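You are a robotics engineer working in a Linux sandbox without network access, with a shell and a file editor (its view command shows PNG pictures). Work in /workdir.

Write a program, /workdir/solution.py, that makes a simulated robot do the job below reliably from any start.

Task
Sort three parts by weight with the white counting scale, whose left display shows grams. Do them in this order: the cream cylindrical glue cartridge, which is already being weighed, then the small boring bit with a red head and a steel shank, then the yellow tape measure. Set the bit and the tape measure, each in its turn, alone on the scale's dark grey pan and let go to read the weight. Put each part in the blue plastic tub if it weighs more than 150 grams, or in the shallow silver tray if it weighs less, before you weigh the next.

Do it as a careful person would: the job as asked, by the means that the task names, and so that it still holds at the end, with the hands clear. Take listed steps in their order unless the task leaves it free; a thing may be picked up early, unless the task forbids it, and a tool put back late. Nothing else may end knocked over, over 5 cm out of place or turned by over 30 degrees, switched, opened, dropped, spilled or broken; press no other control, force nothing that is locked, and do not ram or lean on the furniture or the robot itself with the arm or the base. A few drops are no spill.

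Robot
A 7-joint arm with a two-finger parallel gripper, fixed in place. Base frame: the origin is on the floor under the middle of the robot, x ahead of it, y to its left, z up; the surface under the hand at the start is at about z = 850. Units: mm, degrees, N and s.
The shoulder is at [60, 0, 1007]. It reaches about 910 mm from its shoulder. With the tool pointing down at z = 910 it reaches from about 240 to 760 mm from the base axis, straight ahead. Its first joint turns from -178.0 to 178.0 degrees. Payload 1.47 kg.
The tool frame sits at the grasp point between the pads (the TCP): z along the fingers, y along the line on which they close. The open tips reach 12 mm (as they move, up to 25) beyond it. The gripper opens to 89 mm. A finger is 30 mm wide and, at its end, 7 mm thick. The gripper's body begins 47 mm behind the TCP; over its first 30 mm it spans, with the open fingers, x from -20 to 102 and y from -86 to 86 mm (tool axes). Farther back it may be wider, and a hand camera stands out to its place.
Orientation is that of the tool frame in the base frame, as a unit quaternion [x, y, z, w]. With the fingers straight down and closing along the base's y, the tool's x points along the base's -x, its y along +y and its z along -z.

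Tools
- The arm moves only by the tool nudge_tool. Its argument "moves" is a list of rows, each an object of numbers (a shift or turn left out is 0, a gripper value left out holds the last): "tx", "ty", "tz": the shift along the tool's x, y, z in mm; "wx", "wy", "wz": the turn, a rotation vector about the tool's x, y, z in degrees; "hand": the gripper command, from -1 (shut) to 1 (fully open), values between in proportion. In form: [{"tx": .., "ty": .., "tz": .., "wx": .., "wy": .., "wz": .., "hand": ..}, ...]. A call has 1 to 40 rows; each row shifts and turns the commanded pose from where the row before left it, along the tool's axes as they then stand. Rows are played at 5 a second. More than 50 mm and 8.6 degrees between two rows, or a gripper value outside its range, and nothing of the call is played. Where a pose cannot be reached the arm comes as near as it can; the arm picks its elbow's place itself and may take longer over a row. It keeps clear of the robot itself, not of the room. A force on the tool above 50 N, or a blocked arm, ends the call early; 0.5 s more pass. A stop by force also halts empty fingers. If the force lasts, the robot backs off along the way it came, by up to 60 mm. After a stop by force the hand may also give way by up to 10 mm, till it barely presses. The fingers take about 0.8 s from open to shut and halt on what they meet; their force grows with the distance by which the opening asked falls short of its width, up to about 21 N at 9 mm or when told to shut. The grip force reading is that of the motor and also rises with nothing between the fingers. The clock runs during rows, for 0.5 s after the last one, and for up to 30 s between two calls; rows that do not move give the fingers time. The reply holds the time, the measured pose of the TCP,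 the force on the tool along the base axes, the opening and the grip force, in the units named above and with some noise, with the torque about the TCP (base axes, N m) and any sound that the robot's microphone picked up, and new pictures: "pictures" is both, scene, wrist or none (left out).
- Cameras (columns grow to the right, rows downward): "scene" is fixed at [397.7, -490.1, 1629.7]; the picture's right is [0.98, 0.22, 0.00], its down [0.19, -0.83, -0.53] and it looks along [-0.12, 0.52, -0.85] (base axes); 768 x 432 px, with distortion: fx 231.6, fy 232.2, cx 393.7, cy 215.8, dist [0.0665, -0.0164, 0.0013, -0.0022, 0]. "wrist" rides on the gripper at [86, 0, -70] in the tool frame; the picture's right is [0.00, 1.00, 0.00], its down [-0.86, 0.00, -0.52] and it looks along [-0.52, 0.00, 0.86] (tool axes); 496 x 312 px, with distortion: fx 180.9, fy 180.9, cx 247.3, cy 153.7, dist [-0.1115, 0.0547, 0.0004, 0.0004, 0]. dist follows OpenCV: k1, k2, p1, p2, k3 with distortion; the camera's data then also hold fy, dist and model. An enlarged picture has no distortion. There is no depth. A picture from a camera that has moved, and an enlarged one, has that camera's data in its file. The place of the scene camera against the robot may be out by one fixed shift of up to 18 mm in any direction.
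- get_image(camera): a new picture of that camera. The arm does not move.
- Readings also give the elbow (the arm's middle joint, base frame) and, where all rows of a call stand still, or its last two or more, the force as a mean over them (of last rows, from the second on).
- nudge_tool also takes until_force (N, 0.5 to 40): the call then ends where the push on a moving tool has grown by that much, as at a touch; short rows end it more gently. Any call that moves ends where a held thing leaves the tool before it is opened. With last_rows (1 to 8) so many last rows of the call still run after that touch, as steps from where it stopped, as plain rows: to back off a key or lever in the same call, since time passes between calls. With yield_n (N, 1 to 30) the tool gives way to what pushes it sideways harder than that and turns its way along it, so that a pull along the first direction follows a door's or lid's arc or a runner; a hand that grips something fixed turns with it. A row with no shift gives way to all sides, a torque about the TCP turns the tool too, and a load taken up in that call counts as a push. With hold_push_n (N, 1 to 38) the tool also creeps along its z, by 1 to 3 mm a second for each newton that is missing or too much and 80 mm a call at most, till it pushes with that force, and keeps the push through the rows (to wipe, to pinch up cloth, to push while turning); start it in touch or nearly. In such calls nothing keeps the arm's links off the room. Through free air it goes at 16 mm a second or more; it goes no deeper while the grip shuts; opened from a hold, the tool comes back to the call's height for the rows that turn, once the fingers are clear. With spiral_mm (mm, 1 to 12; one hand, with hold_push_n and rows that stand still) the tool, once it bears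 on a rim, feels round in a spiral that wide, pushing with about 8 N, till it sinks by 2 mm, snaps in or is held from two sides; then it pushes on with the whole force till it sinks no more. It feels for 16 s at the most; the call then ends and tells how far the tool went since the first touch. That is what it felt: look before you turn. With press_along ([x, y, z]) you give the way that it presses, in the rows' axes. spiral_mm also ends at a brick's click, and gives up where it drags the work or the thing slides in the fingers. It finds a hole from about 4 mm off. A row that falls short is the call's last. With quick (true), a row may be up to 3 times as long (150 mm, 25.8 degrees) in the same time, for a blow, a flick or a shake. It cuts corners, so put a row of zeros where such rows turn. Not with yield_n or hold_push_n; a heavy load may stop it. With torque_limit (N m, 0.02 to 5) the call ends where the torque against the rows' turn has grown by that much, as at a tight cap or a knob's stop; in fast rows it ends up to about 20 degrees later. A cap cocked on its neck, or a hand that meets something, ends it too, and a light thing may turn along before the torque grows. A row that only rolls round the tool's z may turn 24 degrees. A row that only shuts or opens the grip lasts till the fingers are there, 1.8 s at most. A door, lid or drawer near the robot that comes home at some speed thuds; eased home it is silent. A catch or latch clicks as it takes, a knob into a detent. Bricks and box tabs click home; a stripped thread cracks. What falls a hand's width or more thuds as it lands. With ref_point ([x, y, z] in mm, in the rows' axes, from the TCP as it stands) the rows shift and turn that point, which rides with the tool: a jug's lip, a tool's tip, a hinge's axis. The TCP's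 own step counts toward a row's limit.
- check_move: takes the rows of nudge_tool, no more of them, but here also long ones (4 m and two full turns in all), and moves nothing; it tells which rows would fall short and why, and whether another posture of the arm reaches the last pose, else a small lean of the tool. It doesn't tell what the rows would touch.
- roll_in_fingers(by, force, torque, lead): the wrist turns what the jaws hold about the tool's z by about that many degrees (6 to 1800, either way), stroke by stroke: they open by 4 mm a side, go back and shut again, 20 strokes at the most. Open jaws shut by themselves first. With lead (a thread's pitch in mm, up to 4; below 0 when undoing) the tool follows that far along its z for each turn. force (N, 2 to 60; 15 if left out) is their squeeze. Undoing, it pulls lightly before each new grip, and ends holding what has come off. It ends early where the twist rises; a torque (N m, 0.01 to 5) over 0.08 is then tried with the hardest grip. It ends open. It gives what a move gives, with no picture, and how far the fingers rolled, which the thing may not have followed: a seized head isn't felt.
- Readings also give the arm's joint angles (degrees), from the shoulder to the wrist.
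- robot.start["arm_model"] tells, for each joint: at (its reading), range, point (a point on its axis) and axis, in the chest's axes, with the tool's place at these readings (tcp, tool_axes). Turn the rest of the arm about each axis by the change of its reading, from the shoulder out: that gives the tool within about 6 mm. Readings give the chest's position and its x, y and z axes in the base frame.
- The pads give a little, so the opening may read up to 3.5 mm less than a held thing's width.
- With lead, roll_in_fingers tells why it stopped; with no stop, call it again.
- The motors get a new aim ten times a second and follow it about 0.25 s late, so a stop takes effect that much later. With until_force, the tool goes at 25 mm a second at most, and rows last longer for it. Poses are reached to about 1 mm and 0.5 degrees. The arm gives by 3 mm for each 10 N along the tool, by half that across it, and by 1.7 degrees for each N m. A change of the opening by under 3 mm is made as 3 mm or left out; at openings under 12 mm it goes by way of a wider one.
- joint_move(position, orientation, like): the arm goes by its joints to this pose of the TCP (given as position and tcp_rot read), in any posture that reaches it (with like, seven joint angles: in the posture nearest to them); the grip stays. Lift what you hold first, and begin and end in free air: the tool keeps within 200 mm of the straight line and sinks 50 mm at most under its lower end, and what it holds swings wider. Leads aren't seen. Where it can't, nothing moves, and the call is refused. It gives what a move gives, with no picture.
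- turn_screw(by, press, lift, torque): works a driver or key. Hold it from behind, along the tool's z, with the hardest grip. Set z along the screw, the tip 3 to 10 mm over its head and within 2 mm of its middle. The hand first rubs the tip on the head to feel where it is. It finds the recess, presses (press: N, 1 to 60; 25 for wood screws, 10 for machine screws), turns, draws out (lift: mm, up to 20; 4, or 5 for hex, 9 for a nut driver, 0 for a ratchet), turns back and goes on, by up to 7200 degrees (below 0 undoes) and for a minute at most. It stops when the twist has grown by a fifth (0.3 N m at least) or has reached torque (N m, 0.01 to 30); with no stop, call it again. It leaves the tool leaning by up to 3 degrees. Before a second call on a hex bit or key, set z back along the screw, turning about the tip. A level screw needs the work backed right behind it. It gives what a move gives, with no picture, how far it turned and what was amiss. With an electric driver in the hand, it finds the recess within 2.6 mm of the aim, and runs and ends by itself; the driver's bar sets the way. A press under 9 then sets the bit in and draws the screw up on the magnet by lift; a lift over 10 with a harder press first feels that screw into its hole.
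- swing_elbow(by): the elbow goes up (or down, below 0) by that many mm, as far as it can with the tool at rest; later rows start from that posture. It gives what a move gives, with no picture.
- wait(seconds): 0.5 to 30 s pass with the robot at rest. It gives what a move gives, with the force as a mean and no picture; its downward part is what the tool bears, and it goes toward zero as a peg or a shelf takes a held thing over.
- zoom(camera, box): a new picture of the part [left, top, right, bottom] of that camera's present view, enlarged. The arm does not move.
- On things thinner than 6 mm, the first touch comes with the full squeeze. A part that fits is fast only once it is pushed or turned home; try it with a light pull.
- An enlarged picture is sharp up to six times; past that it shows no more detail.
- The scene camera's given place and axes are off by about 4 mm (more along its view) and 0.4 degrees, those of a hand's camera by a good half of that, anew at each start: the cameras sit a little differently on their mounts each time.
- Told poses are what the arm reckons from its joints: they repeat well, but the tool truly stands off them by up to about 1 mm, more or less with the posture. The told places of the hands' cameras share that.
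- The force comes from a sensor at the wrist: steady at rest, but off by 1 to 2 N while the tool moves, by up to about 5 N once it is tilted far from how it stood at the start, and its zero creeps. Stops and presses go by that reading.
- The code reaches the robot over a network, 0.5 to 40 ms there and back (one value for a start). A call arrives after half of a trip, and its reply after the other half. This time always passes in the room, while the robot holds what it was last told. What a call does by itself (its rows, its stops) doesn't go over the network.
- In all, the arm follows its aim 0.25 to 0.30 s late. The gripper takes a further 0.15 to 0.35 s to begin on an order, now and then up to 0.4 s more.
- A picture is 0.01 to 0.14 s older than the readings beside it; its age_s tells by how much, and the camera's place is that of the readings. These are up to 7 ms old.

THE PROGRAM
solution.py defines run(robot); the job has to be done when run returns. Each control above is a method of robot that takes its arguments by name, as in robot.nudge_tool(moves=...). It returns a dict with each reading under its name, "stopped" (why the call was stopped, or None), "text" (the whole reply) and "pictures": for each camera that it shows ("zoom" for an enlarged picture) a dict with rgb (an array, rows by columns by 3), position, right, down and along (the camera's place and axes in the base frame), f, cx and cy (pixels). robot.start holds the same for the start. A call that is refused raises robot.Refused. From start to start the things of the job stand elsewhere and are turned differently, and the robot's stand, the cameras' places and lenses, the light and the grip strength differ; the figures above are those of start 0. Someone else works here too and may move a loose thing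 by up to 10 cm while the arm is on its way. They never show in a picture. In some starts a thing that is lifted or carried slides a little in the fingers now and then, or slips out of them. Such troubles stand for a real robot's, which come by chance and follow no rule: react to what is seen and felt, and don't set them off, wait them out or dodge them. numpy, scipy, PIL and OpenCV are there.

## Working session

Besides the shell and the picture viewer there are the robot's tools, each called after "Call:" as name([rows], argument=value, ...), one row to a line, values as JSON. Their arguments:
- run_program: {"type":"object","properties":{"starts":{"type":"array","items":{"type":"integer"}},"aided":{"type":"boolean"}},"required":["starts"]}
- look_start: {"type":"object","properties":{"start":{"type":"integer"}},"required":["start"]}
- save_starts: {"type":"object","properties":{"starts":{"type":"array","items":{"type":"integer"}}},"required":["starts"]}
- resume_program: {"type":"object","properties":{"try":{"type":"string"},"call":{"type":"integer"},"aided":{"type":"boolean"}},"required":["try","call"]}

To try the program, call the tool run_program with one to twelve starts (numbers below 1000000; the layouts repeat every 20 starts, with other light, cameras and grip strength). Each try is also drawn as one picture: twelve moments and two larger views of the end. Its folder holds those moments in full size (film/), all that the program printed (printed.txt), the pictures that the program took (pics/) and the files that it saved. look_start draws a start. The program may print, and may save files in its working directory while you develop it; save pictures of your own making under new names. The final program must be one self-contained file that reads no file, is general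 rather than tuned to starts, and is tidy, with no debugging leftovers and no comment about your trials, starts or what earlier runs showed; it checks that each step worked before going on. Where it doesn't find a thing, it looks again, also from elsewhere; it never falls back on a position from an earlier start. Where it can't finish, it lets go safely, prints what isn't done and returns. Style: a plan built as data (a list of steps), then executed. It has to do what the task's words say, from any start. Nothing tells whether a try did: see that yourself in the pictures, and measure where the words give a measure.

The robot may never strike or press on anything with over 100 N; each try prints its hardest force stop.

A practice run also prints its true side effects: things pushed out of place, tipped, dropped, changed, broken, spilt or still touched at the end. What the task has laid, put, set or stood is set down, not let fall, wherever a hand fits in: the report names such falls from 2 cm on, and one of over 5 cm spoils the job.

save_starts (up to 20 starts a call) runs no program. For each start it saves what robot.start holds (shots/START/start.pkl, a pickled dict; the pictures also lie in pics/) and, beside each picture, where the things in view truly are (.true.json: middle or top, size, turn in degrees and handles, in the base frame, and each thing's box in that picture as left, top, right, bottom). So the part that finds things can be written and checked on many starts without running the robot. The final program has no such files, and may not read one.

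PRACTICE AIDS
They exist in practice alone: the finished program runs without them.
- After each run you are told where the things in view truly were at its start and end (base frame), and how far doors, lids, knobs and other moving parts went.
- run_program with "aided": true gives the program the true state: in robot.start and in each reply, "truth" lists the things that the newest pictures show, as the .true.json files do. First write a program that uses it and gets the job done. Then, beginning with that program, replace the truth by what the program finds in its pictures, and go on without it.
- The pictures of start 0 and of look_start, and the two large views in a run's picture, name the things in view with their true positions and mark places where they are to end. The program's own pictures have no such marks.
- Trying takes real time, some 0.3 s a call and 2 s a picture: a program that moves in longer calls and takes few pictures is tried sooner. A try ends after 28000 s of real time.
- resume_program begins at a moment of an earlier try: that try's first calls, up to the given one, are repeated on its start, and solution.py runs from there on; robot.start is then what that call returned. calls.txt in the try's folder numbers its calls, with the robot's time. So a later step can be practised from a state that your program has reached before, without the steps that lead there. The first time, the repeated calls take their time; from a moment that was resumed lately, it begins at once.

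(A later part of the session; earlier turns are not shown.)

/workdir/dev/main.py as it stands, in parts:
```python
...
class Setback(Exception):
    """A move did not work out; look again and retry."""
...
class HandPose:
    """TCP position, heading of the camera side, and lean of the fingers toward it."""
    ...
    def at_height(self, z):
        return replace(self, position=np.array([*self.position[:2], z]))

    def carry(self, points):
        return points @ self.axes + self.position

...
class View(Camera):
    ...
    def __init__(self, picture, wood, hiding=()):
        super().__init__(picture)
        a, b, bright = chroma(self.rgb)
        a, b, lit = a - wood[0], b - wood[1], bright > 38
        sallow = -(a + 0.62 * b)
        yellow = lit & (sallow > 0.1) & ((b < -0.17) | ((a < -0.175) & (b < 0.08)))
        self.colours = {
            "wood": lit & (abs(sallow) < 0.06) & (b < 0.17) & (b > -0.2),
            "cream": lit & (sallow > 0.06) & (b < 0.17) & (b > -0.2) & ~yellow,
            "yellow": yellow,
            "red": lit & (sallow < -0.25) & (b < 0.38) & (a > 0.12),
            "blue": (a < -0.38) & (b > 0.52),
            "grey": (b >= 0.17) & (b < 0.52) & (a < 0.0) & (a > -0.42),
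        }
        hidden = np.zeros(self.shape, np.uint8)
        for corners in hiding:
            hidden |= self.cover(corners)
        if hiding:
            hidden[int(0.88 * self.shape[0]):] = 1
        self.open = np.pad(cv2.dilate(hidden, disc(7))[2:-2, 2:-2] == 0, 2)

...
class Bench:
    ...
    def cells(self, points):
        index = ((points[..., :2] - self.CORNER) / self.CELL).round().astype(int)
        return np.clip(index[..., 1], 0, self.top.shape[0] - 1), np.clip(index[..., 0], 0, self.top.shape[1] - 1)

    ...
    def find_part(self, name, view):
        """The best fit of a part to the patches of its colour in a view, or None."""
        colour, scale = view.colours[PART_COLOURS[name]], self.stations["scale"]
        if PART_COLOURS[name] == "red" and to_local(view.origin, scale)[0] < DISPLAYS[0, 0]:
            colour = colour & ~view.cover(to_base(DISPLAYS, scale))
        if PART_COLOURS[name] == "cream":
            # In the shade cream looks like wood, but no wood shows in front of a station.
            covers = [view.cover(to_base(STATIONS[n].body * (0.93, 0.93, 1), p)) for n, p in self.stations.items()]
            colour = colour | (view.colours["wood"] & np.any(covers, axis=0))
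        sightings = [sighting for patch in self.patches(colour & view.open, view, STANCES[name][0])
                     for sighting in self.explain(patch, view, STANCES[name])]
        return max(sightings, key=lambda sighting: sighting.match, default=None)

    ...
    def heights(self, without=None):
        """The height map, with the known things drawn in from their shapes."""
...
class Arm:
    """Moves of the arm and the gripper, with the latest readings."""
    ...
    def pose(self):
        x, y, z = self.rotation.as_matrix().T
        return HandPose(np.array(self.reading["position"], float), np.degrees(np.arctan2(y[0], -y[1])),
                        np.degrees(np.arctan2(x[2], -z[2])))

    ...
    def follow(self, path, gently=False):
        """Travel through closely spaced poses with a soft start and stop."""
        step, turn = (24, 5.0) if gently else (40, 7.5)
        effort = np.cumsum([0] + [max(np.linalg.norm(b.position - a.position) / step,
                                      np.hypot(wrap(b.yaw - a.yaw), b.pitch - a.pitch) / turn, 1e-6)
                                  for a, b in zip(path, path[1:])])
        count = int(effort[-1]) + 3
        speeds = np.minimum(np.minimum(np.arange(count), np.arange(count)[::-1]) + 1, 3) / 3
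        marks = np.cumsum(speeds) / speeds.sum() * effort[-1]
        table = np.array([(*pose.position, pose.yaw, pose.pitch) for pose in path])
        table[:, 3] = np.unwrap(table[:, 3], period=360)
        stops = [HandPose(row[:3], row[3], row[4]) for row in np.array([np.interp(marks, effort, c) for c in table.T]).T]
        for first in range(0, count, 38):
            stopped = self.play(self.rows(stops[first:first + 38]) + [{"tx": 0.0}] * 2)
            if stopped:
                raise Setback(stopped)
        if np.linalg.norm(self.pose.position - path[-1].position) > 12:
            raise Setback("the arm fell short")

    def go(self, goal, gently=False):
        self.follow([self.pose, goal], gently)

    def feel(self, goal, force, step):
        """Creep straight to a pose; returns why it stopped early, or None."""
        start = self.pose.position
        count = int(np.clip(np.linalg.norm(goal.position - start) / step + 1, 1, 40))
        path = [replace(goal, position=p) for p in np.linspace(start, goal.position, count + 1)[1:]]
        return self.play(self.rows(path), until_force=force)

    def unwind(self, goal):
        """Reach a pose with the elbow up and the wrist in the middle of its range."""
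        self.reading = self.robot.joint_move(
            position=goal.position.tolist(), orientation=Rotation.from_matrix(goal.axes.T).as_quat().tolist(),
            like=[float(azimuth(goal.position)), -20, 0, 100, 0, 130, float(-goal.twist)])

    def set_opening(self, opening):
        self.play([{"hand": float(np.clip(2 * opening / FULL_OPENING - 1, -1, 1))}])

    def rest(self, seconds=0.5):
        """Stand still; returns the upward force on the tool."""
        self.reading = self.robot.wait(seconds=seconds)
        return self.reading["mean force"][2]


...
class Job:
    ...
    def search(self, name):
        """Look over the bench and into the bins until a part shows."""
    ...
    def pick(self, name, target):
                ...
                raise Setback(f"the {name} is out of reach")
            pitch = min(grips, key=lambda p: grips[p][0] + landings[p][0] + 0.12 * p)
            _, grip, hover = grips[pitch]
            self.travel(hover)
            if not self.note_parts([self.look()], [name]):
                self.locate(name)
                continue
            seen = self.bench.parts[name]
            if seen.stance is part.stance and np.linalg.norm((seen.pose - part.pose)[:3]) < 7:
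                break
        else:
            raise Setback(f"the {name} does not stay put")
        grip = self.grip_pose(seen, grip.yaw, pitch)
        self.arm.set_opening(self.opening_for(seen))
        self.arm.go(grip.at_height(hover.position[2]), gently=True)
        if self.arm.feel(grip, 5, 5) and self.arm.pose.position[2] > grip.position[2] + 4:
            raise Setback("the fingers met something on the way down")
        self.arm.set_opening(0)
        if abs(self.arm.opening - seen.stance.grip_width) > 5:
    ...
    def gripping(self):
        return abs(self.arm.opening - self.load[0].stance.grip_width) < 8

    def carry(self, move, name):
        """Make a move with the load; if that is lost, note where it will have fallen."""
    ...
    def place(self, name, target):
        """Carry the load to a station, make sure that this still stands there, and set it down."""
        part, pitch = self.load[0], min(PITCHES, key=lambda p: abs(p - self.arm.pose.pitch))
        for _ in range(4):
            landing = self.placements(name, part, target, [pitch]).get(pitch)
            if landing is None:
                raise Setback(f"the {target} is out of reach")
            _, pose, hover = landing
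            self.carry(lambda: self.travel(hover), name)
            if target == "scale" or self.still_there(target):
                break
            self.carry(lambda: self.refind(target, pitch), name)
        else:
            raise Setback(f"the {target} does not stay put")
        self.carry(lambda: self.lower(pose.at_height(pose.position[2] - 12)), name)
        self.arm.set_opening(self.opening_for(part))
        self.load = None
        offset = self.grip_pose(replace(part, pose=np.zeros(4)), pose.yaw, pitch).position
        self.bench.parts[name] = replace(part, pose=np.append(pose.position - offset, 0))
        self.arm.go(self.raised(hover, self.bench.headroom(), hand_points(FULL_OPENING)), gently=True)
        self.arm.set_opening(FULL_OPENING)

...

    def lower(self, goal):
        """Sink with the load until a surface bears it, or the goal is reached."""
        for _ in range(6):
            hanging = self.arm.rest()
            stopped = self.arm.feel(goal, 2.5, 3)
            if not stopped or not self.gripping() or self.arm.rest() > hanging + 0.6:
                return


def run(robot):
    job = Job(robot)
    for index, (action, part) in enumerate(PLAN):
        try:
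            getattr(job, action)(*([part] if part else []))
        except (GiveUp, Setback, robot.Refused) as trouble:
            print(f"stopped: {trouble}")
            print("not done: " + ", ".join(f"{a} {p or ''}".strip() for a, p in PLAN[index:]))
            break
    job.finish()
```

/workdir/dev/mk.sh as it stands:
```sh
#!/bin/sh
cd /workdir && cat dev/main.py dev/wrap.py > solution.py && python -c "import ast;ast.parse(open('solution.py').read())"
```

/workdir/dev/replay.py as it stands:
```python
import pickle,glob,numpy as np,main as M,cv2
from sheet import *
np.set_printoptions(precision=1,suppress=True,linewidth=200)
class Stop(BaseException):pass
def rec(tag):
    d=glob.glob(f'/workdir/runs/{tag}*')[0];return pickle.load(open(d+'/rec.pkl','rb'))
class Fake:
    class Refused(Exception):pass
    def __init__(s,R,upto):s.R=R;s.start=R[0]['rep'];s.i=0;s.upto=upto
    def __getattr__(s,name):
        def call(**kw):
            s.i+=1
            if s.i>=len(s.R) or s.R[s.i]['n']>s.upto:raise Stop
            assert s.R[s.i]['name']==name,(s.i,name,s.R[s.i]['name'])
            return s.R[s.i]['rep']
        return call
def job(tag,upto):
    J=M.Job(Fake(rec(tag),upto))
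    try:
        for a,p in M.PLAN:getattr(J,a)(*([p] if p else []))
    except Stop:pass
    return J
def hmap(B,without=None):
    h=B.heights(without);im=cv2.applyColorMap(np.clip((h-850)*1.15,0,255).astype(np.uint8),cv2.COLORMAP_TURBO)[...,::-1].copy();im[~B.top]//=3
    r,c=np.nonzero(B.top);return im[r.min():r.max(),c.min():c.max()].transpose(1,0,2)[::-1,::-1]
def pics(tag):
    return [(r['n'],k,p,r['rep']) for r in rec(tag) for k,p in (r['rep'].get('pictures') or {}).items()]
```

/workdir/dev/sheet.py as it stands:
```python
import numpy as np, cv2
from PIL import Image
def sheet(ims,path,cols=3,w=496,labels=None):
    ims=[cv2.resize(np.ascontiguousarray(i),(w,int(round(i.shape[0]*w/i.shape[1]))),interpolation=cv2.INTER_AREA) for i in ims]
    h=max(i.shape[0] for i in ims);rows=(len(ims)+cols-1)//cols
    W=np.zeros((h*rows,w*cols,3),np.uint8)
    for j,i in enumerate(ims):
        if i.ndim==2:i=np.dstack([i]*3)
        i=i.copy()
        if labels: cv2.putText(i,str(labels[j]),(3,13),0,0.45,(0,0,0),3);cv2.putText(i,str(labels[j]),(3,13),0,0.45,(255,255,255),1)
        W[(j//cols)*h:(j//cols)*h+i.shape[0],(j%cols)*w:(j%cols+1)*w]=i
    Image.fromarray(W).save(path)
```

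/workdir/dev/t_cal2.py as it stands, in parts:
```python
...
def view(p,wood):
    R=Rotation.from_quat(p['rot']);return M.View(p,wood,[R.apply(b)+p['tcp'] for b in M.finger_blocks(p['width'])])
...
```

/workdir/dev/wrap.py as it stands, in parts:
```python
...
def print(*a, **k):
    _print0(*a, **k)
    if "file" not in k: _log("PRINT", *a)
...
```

View /tmp/a.png

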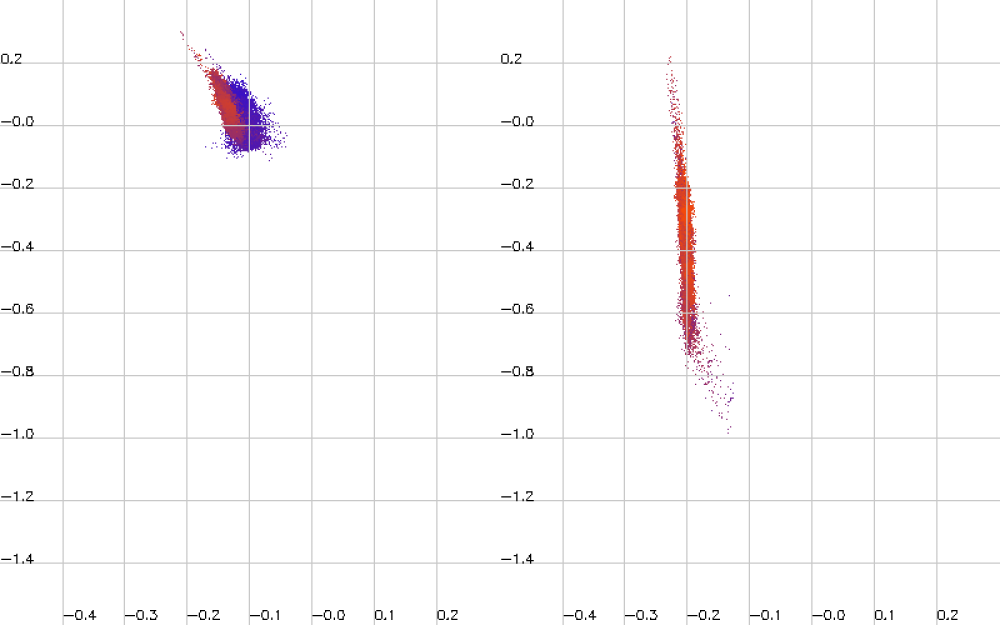

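```bash
cd /workdir/dev; python - <<'E'
s=open('main.py').read()
s=s.replace('''        self.colours = {
            "wood": lit & (abs(sallow) < 0.06) & (b < 0.17) & (b > -0.2),
''','''        tan = lit & (abs(sallow) < 0.06) & (b < 0.17) & (b > -0.2)
        # Dark glossy things mirror the bench's hue, but not its brightness.
        wood_level = max(np.percentile(bright[tan], 75), 150) if tan.any() else 255
        self.colours = {
            "tan": tan,
            "wood": tan & (bright > 0.62 * wood_level),
''')
s=s.replace('colour | (view.colours["wood"] & np.any','colour | (view.colours["tan"] & np.any')
s=s.replace('''            if seen.stance is part.stance and np.linalg.norm((seen.pose - part.pose)[:3]) < 7:
                break
''','''            if seen.stance is part.stance and np.linalg.norm((seen.pose - part.pose)[:3]) < 5:
                seen = max(part, seen, key=lambda sighting: sighting.match)
                break
''')
a=s.index('    def lower(self, goal):');b=s.index('def run(robot)')
s=s[:a]+'''    def lower(self, rest):
        """Sink with the load until a surface bears it, which should be at the given pose."""
        touched = np.inf
        while self.arm.feel(rest.at_height(rest.position[2] - 12), 2.5, 3) and self.gripping():
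            height = self.arm.pose.position[2]
            if height < rest.position[2] + 3 or height > touched - 1.5:
                return
            touched = height


'''+s[b:]
s=s.replace('self.carry(lambda: self.lower(pose.at_height(pose.position[2] - 12)), name)','self.carry(lambda: self.lower(pose), name)')
s=s.replace('''        if np.linalg.norm(self.pose.position - path[-1].position) > 12:''','''        if np.linalg.norm(self.reading["wrist_force"]) > 10:
            raise Setback("the hand touches something")
        if np.linalg.norm(self.pose.position - path[-1].position) > 12:''')
open('main.py','w').write(s)
E
python - <<'E'
from replay import *
J=job('007',11);h=J.bench.heights()
for y in range(320,420,12):print(y,[int(h[J.bench.cells(np.array([x,y]))]-850) for x in range(480,700,16)])
E
./mk.sh
```

```text
320 [0, 0, 0, 0, 0, 0, 0, 0, 0, 0, 0, 0, 0, 0]
332 [0, 0, 0, 0, 0, 0, 0, 72, 0, 84, 96, 84, 72, 84]
344 [0, 0, 0, 0, 0, 0, 192, 180, 168, 168, 168, 168, 168, 180]
356 [0, 0, 0, 0, 156, 216, 216, 216, 216, 216, 216, 216, 204, 192]
368 [0, 144, 144, 144, 216, 216, 216, 216, 216, 216, 216, 216, 204, 192]
380 [0, 144, 144, 144, 180, 216, 216, 216, 216, 216, 216, 216, 216, 204]
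392 [0, 132, 132, 132, 168, 216, 216, 216, 204, 204, 204, 204, 216, 204]
404 [0, 120, 120, 120, 168, 216, 216, 216, 216, 204, 204, 216, 216, 204]
416 [0, 108, 108, 108, 156, 216, 216, 216, 216, 192, 192, 192, 216, 192]
```

Call:
run_program(starts=[0,1,2], aided=true)

```text
start 0: the program ran to its end; ended at 229 s after 127 calls; force stops 0; side effects: none; picture: runs/008_start0/film.png
truly, at the start (base frame, mm): glue cartridge middle [548.0, 31.0, 966.0], turned -31.0 degrees; picking tub middle [620.0, -230.0, 885.0], turned -180.0 degrees; hinge boring bit middle [592.0, 295.0, 881.0], turned -16.0 degrees; scale pan top [640.0, 50.0, 936.0], turned -90.0 degrees; drip tray middle [512.0, -503.0, 870.0], turned -46.0 degrees; tape measure middle [348.0, -255.0, 867.0], turned 153.0 degrees; tare button middle [440.0, 140.0, 944.0], slid to -0.0 (shut 0.0, open 4.0); print button middle [554.0, 365.0, 931.0], slid to -0.0 (shut 0.0, open 4.0)
truly, at the end (base frame, mm): glue cartridge middle [652.0, -231.0, 884.0], turned -87.0 degrees; picking tub middle [620.0, -230.0, 885.0], turned -180.0 degrees; hinge boring bit middle [592.0, 295.0, 881.0], turned -16.0 degrees; scale pan top [640.0, 50.0, 936.0], turned -90.0 degrees; drip tray middle [512.0, -503.0, 870.0], turned -46.0 degrees; tape measure middle [348.0, -255.0, 867.0], turned 153.0 degrees; tare button middle [440.0, 140.0, 944.0], slid to -0.0 (shut 0.0, open 4.0); print button middle [554.0, 365.0, 931.0], slid to -0.0 (shut 0.0, open 4.0); scale pan middle [640.0, 50.0, 930.0], slid to -0.0 (shut -2.0, open 8.0); counting scale middle [600.0, 50.0, 894.0], turned -90.0 degrees; printer lid middle [669.0, 420.0, 966.0], turned to -0.0 degrees (shut 0.0, open 95.0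); piece weight dial middle [388.0, -50.0, 895.0], turned to -0.0 degrees (shut -60.0, open 60.0); label printer middle [630.0, 420.0, 901.0], turned -90.0 degrees
truly, parts that move: tare button slides from 0 (shut) to 4 (open) mm: -0 at the start, -0 to -0 on the way, -0 at the end; print button slides from 0 (shut) to 4 (open) mm: -0 at the start, -0 to -0 on the way, -0 at the end; piece weight dial turns from -60 (shut) to 60 (open) degrees: -0 at the start, -0 to -0 on the way, -0 at the end; scale pan slides from -2 (shut) to 8 (open) mm: 0.2 at the start, -0 to 0.2 on the way, -0 at the end; printer lid turns from 0 (shut) to 95 (open) degrees: -0 at the start, -0 to -0 on the way, -0 at the end
glue cartridge: 197 g, for the tub
trying again: the fingers met something on the way down
trying again: the fingers met something on the way down
trying again: the fingers met something on the way down
trying again: the fingers met something on the way down
trying again: the fingers met something on the way down
trying again: the fingers met something on the way down
trying again: the fingers met something on the way down
trying again: the fingers met something on the way down
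stopped: too many failed attempts
not done: weigh boring bit, sort boring bit, weigh tape measure, sort tape measure, confirm

start 1: the program ran to its end; ended at 352 s after 181 calls; force stops 0; side effects: none; picture: runs/008_start1/film.png
truly, at the start (base frame, mm): glue cartridge middle [599.0, 107.0, 966.0], turned 4.0 degrees; picking tub middle [640.0, -190.0, 885.0], turned 87.0 degrees; hinge boring bit middle [400.0, 518.0, 881.0], turned -43.0 degrees; scale pan top [690.0, 100.0, 936.0], turned -90.0 degrees; drip tray middle [545.0, -500.0, 870.0], turned -63.0 degrees; tape measure middle [368.0, -339.0, 867.0], turned -87.0 degrees; piece weight dial middle [438.0, 0.0, 895.0], turned to -0.0 degrees (shut -60.0, open 60.0); tare button middle [490.0, 190.0, 944.0], slid to -0.0 (shut 0.0, open 4.0)
truly, at the end (base frame, mm): glue cartridge middle [641.0, -158.0, 884.0], turned -25.0 degrees; picking tub middle [640.0, -190.0, 885.0], turned 87.0 degrees; hinge boring bit middle [533.0, -473.0, 885.0], turned -145.0 degrees; scale pan top [690.0, 100.0, 936.0], turned -90.0 degrees; drip tray middle [545.0, -500.0, 870.0], turned -63.0 degrees; tape measure middle [350.0, -321.0, 867.0], turned -91.0 degrees; piece weight dial middle [438.0, 0.0, 895.0], turned to -0.0 degrees (shut -60.0, open 60.0)
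truly, parts that move: piece weight dial turns from -60 (shut) to 60 (open) degrees: -0 at the start, -0 to -0 on the way, -0 at the end; tare button slides from 0 (shut) to 4 (open) mm: -0 at the start, -0 to -0 on the way, -0 at the end; scale pan slides from -2 (shut) to 8 (open) mm: 0.2 at the start, -0 to 0.2 on the way, -0 at the end; print button slides from 0 (shut) to 4 (open) mm: -0 at the start, -0 to -0 on the way, -0 at the end; printer lid turns from 0 (shut) to 95 (open) degrees: -0 at the start, -0 to -0 on the way, -0 at the end; repair wax stick drawer slides from 0 (shut) to 440 (open) mm: 0 at the start, 0 to 0 on the way, 0 at the end; third bottom third small parts cabinet drawer slides from 0 (shut) to 125 (open) mm: 0 at the start, 0 to 0 on the way, 0 at the end; third bottom right small parts cabinet drawer slides from 0 (shut) to 125 (open) mm: 0 at the start, 0 to 0 on the way, 0 at the end
glue cartridge: 197 g, for the tub
boring bit: 90 g, for the tray
trying again: the fingers closed to 68.8 mm
trying again: the fingers closed to 68.4 mm
trying again: the fingers closed to 68.8 mm
trying again: the fingers closed to 68.8 mm
trying again: the fingers closed to 68.8 mm
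trying again: the fingers closed to 68.4 mm
trying again: the fingers closed to 68.8 mm
trying again: the fingers closed to 68.8 mm
stopped: too many failed attempts
not done: weigh tape measure, sort tape measure, confirm

start 2: the program ran to its end; ended at 308 s after 177 calls; force stops 0; side effects: none; picture: runs/008_start2/film.png
truly, at the start (base frame, mm): glue cartridge middle [622.0, 12.0, 966.0], turned 63.0 degrees; picking tub middle [628.0, -222.0, 885.0], turned -164.0 degrees; hinge boring bit middle [407.0, 106.0, 881.0], turned 121.0 degrees; drip tray middle [622.0, -503.0, 870.0], turned 54.0 degrees; tape measure middle [397.0, -243.0, 867.0], turned -148.0 degrees; piece weight dial middle [438.0, 0.0, 895.0], turned to -0.0 degrees (shut -60.0, open 60.0); tare button middle [490.0, 190.0, 944.0], slid to -0.0 (shut 0.0, open 4.0); counting scale middle [650.0, 100.0, 894.0], turned -90.0 degrees; scale pan middle [690.0, 100.0, 930.0], slid to 0.2 (shut -2.0, open 8.0)
truly, at the end (base frame, mm): glue cartridge middle [666.0, -210.0, 884.0], turned 36.0 degrees; picking tub middle [628.0, -222.0, 885.0], turned -164.0 degrees; hinge boring bit middle [623.0, -503.0, 885.0], turned 70.0 degrees; scale pan top [690.0, 100.0, 936.0], turned -90.0 degrees; drip tray middle [622.0, -503.0, 870.0], turned 54.0 degrees; tape measure middle [399.0, -238.0, 867.0], turned -148.0 degrees; piece weight dial middle [438.0, 0.0, 895.0], turned to -0.0 degrees (shut -60.0, open 60.0); tare button middle [490.0, 190.0, 944.0], slid to -0.0 (shut 0.0, open 4.0); scale pan middle [690.0, 100.0, 930.0], slid to -0.0 (shut -2.0, open 8.0)
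truly, parts that move: piece weight dial turns from -60 (shut) to 60 (open) degrees: -0 at the start, -0 to -0 on the way, -0 at the end; tare button slides from 0 (shut) to 4 (open) mm: -0 at the start, -0 to -0 on the way, -0 at the end; scale pan slides from -2 (shut) to 8 (open) mm: 0.2 at the start, -0 to 0.2 on the way, -0 at the end; print button slides from 0 (shut) to 4 (open) mm: -0 at the start, -0 to -0 on the way, -0 at the end; repair wax stick drawer slides from 0 (shut) to 440 (open) mm: 0 at the start, 0 to 0 on the way, 0 at the end; third bottom right small parts cabinet drawer slides from 0 (shut) to 125 (open) mm: 0 at the start, 0 to 0 on the way, 0 at the end; third bottom third small parts cabinet drawer slides from 0 (shut) to 125 (open) mm: 0 at the start, 0 to 0 on the way, 0 at the end; printer lid turns from 0 (shut) to 95 (open) degrees: -0 at the start, -0 to -0 on the way, -0 at the end
glue cartridge: 198 g, for the tub
boring bit: 90 g, for the tray
trying again: the fingers closed to 68.8 mm
trying again: the fingers closed to 68.8 mm
trying again: the fingers closed to 68.8 mm
trying again: the fingers closed to 68.8 mm
trying again: the fingers closed to 68.8 mm
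trying again: the fingers closed to 68.8 mm
trying again: the fingers closed to 68.8 mm
trying again: the fingers closed to 68.8 mm
stopped: too many failed attempts
not done: weigh tape measure, sort tape measure, confirm
```

```bash
cd /workdir/runs; grep -n -A16 -m1 'pick tape' 008_start1/log.txt | cut -c1-220;  grep -A22 -m1 'pick boring' 008_start0/log.txt | cut -c1-220; cd ../dev; python - <<'E'
from replay import *
import re
ims=[]
for tag,key in(('008_start1','pick tape'),('008_start2','pick tape'),('008_start0','pick boring')):
    L=open(f'/workdir/runs/{tag}/log.txt').read();n=int(re.search(r'#(\d+) get_image',L[L.index(key):]).group(1))
    ims+=[p['rgb'] for m,k,p,_ in pics(tag) if m in(n-2,n)]
sheet(ims,'/tmp/a.png',cols=2,w=700)
E
```

```text
167:> pick tape measure scale
168-> placements tape measure scale
169-< placements p0:c0.0,tw0,[644.2 100.3 959.1] p10:c0.0,tw0,[642.9 100.1 961.6] p20:c0.0,tw0,[640.8  99.7 963.5] p30:c0.0,tw0,[638.2  99.3 964.6] p40:c0.0,tw0,[635.2  98.7 965. ] p50:c0.0,tw0,[631.8  98.2 964.6]
170-> grips tape measure
171-< grips p0:c1.7,tw-83 p10:c1.7,tw-83 p20:c1.7,tw-83 p30:c1.7,tw-83 p40:c1.7,tw-84 p50:c1.7,tw-84
172-   #84 nudge_tool rows=16 uf=None t=164.4 p=[ 365.8 -337.8  929.3] w=88.8 F=[0.6 0.6 0. ] j=[-16, 0, -32, 124, 0, 57, 82]  
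173-   #85 get_image
174-> note_parts 
175-< note_parts True tape s0 [ 367.7 -338.   850.   230.2] m0.90
176-   #86 nudge_tool rows=1 uf=None t=165.4 p=[ 365.9 -337.7  929.4] w=88.8 F=[0.5 0.6 0.1] j=[-16, 0, -32, 124, 0, 57, 82]  
177-   #87 nudge_tool rows=5 uf=None t=166.9 p=[ 365.6 -337.7  928.6] w=88.8 F=[0.3 0.2 0.1] j=[-16, 0, -32, 124, 0, 56, 83]  
178-   #88 nudge_tool rows=12 uf=5 t=169.9 p=[ 366.2 -338.   873.7] w=88.8 F=[0.5 0.  0.1] j=[-16, 5, -32, 128, 4, 48, 80]  
179-   #89 nudge_tool rows=1 uf=None t=171.8 p=[ 366.1 -337.9  873.8] w=68.8 F=[ 0.6 -0.1  0.2] j=[-16, 5, -32, 128, 4, 48, 80]  
180-PRINT trying again: the fingers closed to 68.8 mm
181-> recover 
182-   #90 nudge_tool rows=1 uf=None t=173.1 p=[ 366.1 -337.9  873.8] w=88.8 F=[ 0.6  0.  -0.1] j=[-16, 5, -32, 128, 4, 48, 80]  
183-   #91 nudge_tool rows=6 uf=None t=174.9 p=[ 365.8 -337.7  921.1] w=88.8 F=[0.2 0.1 0.2] j=[-16, 0, -32, 125, 0, 55, 82]  
> pick boring bit scale
> placements boring bit scale
< placements p0:c0.0,tw0,[598.7  49.9 982. ] p10:c0.0,tw0,[598.7  49.9 982. ] p20:c0.0,tw0,[598.7  49.9 982. ] p30:c0.0,tw0,[598.7  49.9 982. ] p40:c0.0,tw0,[598.7  49.9 982. ] p50:c0.0,tw0,[598.7  49.9 982. ]
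> grips boring bit
< grips p0:c168.3,tw-105 p10:c193.5,tw0 p20:c126.8,tw0 p30:c63.9,tw0 p40:c33.9,tw0 p50:c12.0,tw60
   #38 nudge_tool rows=13 uf=None t=69.0 p=[592.4 294.3 964.8] w=88.8 F=[ 1.1 -0.7  1.2] j=[46, 23, -36, 104, 71, 68, -112]  
   #39 get_image
> note_parts 
< note_parts True bori s0 [593.3 294.5 850.    0. ] m0.98
   #40 nudge_tool rows=1 uf=None t=70.7 p=[592.4 294.3 964.9] w=37.6 F=[ 1.1 -0.8  1.1] j=[46, 23, -36, 104, 71, 68, -112]  
   #41 nudge_tool rows=5 uf=None t=72.2 p=[593.2 294.2 963.9] w=37.6 F=[ 1.4 -0.9  0.9] j=[45, 23, -36, 103, 71, 68, -113]  
   #42 nudge_tool rows=14 uf=5 t=75.2 p=[593.7 295.4 915.2] w=37.6 F=[ 1.6 -0.3  2.4] j=[43, 27, -34, 105, 75, 66, -119] stopped in row 13: the force on the tool changed by as much as was asked; the commanded pose now li
PRINT trying again: the fingers met something on the way down
> recover 
   #43 nudge_tool rows=1 uf=None t=76.5 p=[593.7 295.4 915.4] w=63.6 F=[ 1.3 -0.3  2.5] j=[43, 27, -34, 105, 76, 66, -119]  
   #44 nudge_tool rows=8 uf=None t=78.7 p=[ 592.9  294.9 1001.7] w=63.6 F=[ 1.3 -0.8  0.7] j=[44, 20, -34, 101, 68, 69, -109]  
   #45 nudge_tool rows=1 uf=None t=80.0 p=[ 593.5  293.8 1001.6] w=88.8 F=[ 1.3 -0.8  0.6] j=[44, 20, -34, 101, 68, 69, -109]  
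   #46 wait rows=0 uf=None t=82.0 p=[ 593.5  293.8 1001.6] w=88.8 F=[ 1.3 -0.7  0.5] j=[44, 20, -34, 101, 68, 69, -109]  
> locate boring bit
   #47 nudge_tool rows=13 uf=None t=85.2 p=[537.8 264.9 990.9] w=88.8 F=[0.3 0.3 0.7] j=[61, -2, -31, 124, -3, 33, 2]  
   #48 get_image
> note_parts 
< note_parts True bori s0 [592.4 294.8 850.    0. ] m0.96
```

View /tmp/a.png

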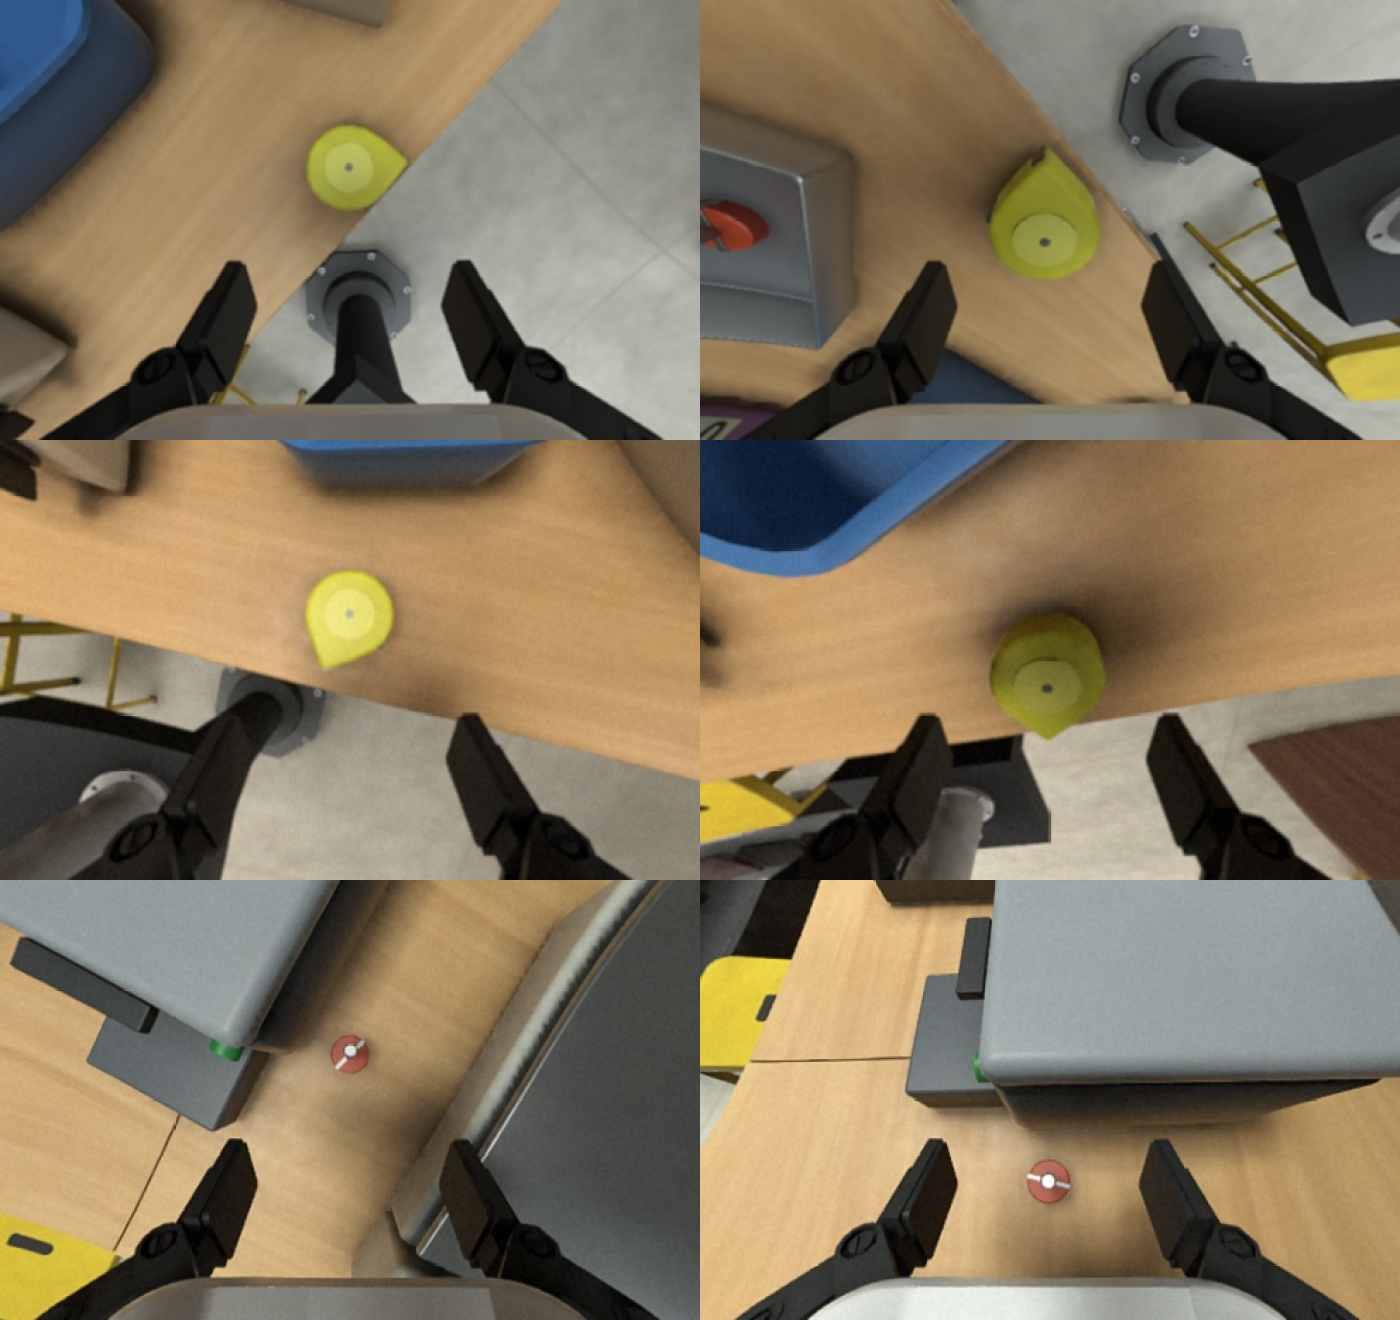

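```bash
cd /workdir/dev; cat > probe_hand.py <<'E'

def run(robot):
    arm=Arm(robot);Y=-480
    arm.unwind(HandPose(np.array([330.,-330,1150]),-45,20))
    arm.go(HandPose(np.array([230.,Y,1000]),-90,0))
    arm.set_opening(0)
    for yaw,op in((-179,10),(0,10),(-90,38),(-90,89),(-135,38),(-45,38)):
        H=lambda x,z:HandPose(np.array([x,Y,z],float),yaw,0)
        arm.go(H(230,1000));arm.set_opening(op)
        if yaw==-179:
            arm.go(H(240,845));arm.feel(H(340,845),3,3);edge=arm.pose.position[0]+15;print('edge',edge,arm.opening)
            arm.go(H(240,845));arm.go(H(240,900))
        out=[];z=880
        ds={-179:(18,22,26,30,34,38,42,46,50,54,58,62,68,75),0:(18,24,30,40,50,60,70,80,90,98,104,110,116,122)}.get(yaw,range(int(op/2)+6,104,6))
        for d in ds:
            try:
                arm.go(H(edge-d,z+8))
                st=arm.feel(H(edge-d,max(z-150,670)),3,4)
            except Setback as e:
                print('setback',e);break
            p=arm.pose.position;z=p[2];out.append((round(edge-p[0]),round(z-850),bool(st)))
            arm.go(H(edge-d,z+8))
            if not st:break
        print(yaw,arm.opening,' '.join(f'{a}:{b}{"" if c else "free"}' for a,b,c in out))
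        arm.go(arm.pose.at_height(1000))
E
cat main.py probe_hand.py > ../solution.py
```

```text
(no output)
```

Call:
run_program(starts=[0], aided=true)

```text
start 0: the program ran to its end; ended at 370 s after 193 calls; force stops 2, the hardest at 50 N; side effects: none; picture: runs/009_start0/film.png
truly, at the start (base frame, mm): glue cartridge middle [548.0, 31.0, 966.0], turned -31.0 degrees; picking tub middle [620.0, -230.0, 885.0], turned -180.0 degrees; hinge boring bit middle [592.0, 295.0, 881.0], turned -16.0 degrees; scale pan top [640.0, 50.0, 936.0], turned -90.0 degrees; drip tray middle [512.0, -503.0, 870.0], turned -46.0 degrees; tape measure middle [348.0, -255.0, 867.0], turned 153.0 degrees; tare button middle [440.0, 140.0, 944.0], slid to -0.0 (shut 0.0, open 4.0); print button middle [554.0, 365.0, 931.0], slid to -0.0 (shut 0.0, open 4.0)
truly, at the end (base frame, mm): glue cartridge middle [548.0, 31.0, 966.0], turned -31.0 degrees; picking tub middle [620.0, -230.0, 885.0], turned -180.0 degrees; hinge boring bit middle [592.0, 295.0, 881.0], turned -16.0 degrees; scale pan top [640.0, 50.0, 936.0], turned -90.0 degrees; drip tray middle [512.0, -503.0, 870.0], turned -46.0 degrees; tape measure middle [348.0, -255.0, 867.0], turned 153.0 degrees
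truly, parts that move: tare button slides from 0 (shut) to 4 (open) mm: -0 at the start, -0 to -0 on the way, -0 at the end; print button slides from 0 (shut) to 4 (open) mm: -0 at the start, -0 to -0 on the way, -0 at the end; piece weight dial turns from -60 (shut) to 60 (open) degrees: -0 at the start, -0 to -0 on the way, -0 at the end
edge 280.1 10.0
-179 10.0 19:-49 23:-70 26:-82 30:-81 34:-82 38:-82 41:-81 47:-81 51:-82 54:-81 58:-182free
0 10.0 18:-46 24:-46 30:-65 41:-65 49:-65 59:-65 69:-65 80:-65 90:-65 98:-68 104:-77 110:-180free
-90 38.0 27:17 31:16 38:-21 43:-26 49:-31 56:-36 62:-40 68:-53 74:-180free
-90 88.8 51:12 56:5 63:-33 68:-38 76:-46 81:-56 86:-180free
-135 38.4 26:25 32:-16 38:-30 43:-37 51:-45 56:-181free
-45 38.4 25:24 30:-15 38:-29 44:-37 49:-42 55:-65 60:-65 67:-65 73:-66 80:-75 85:-180free
```

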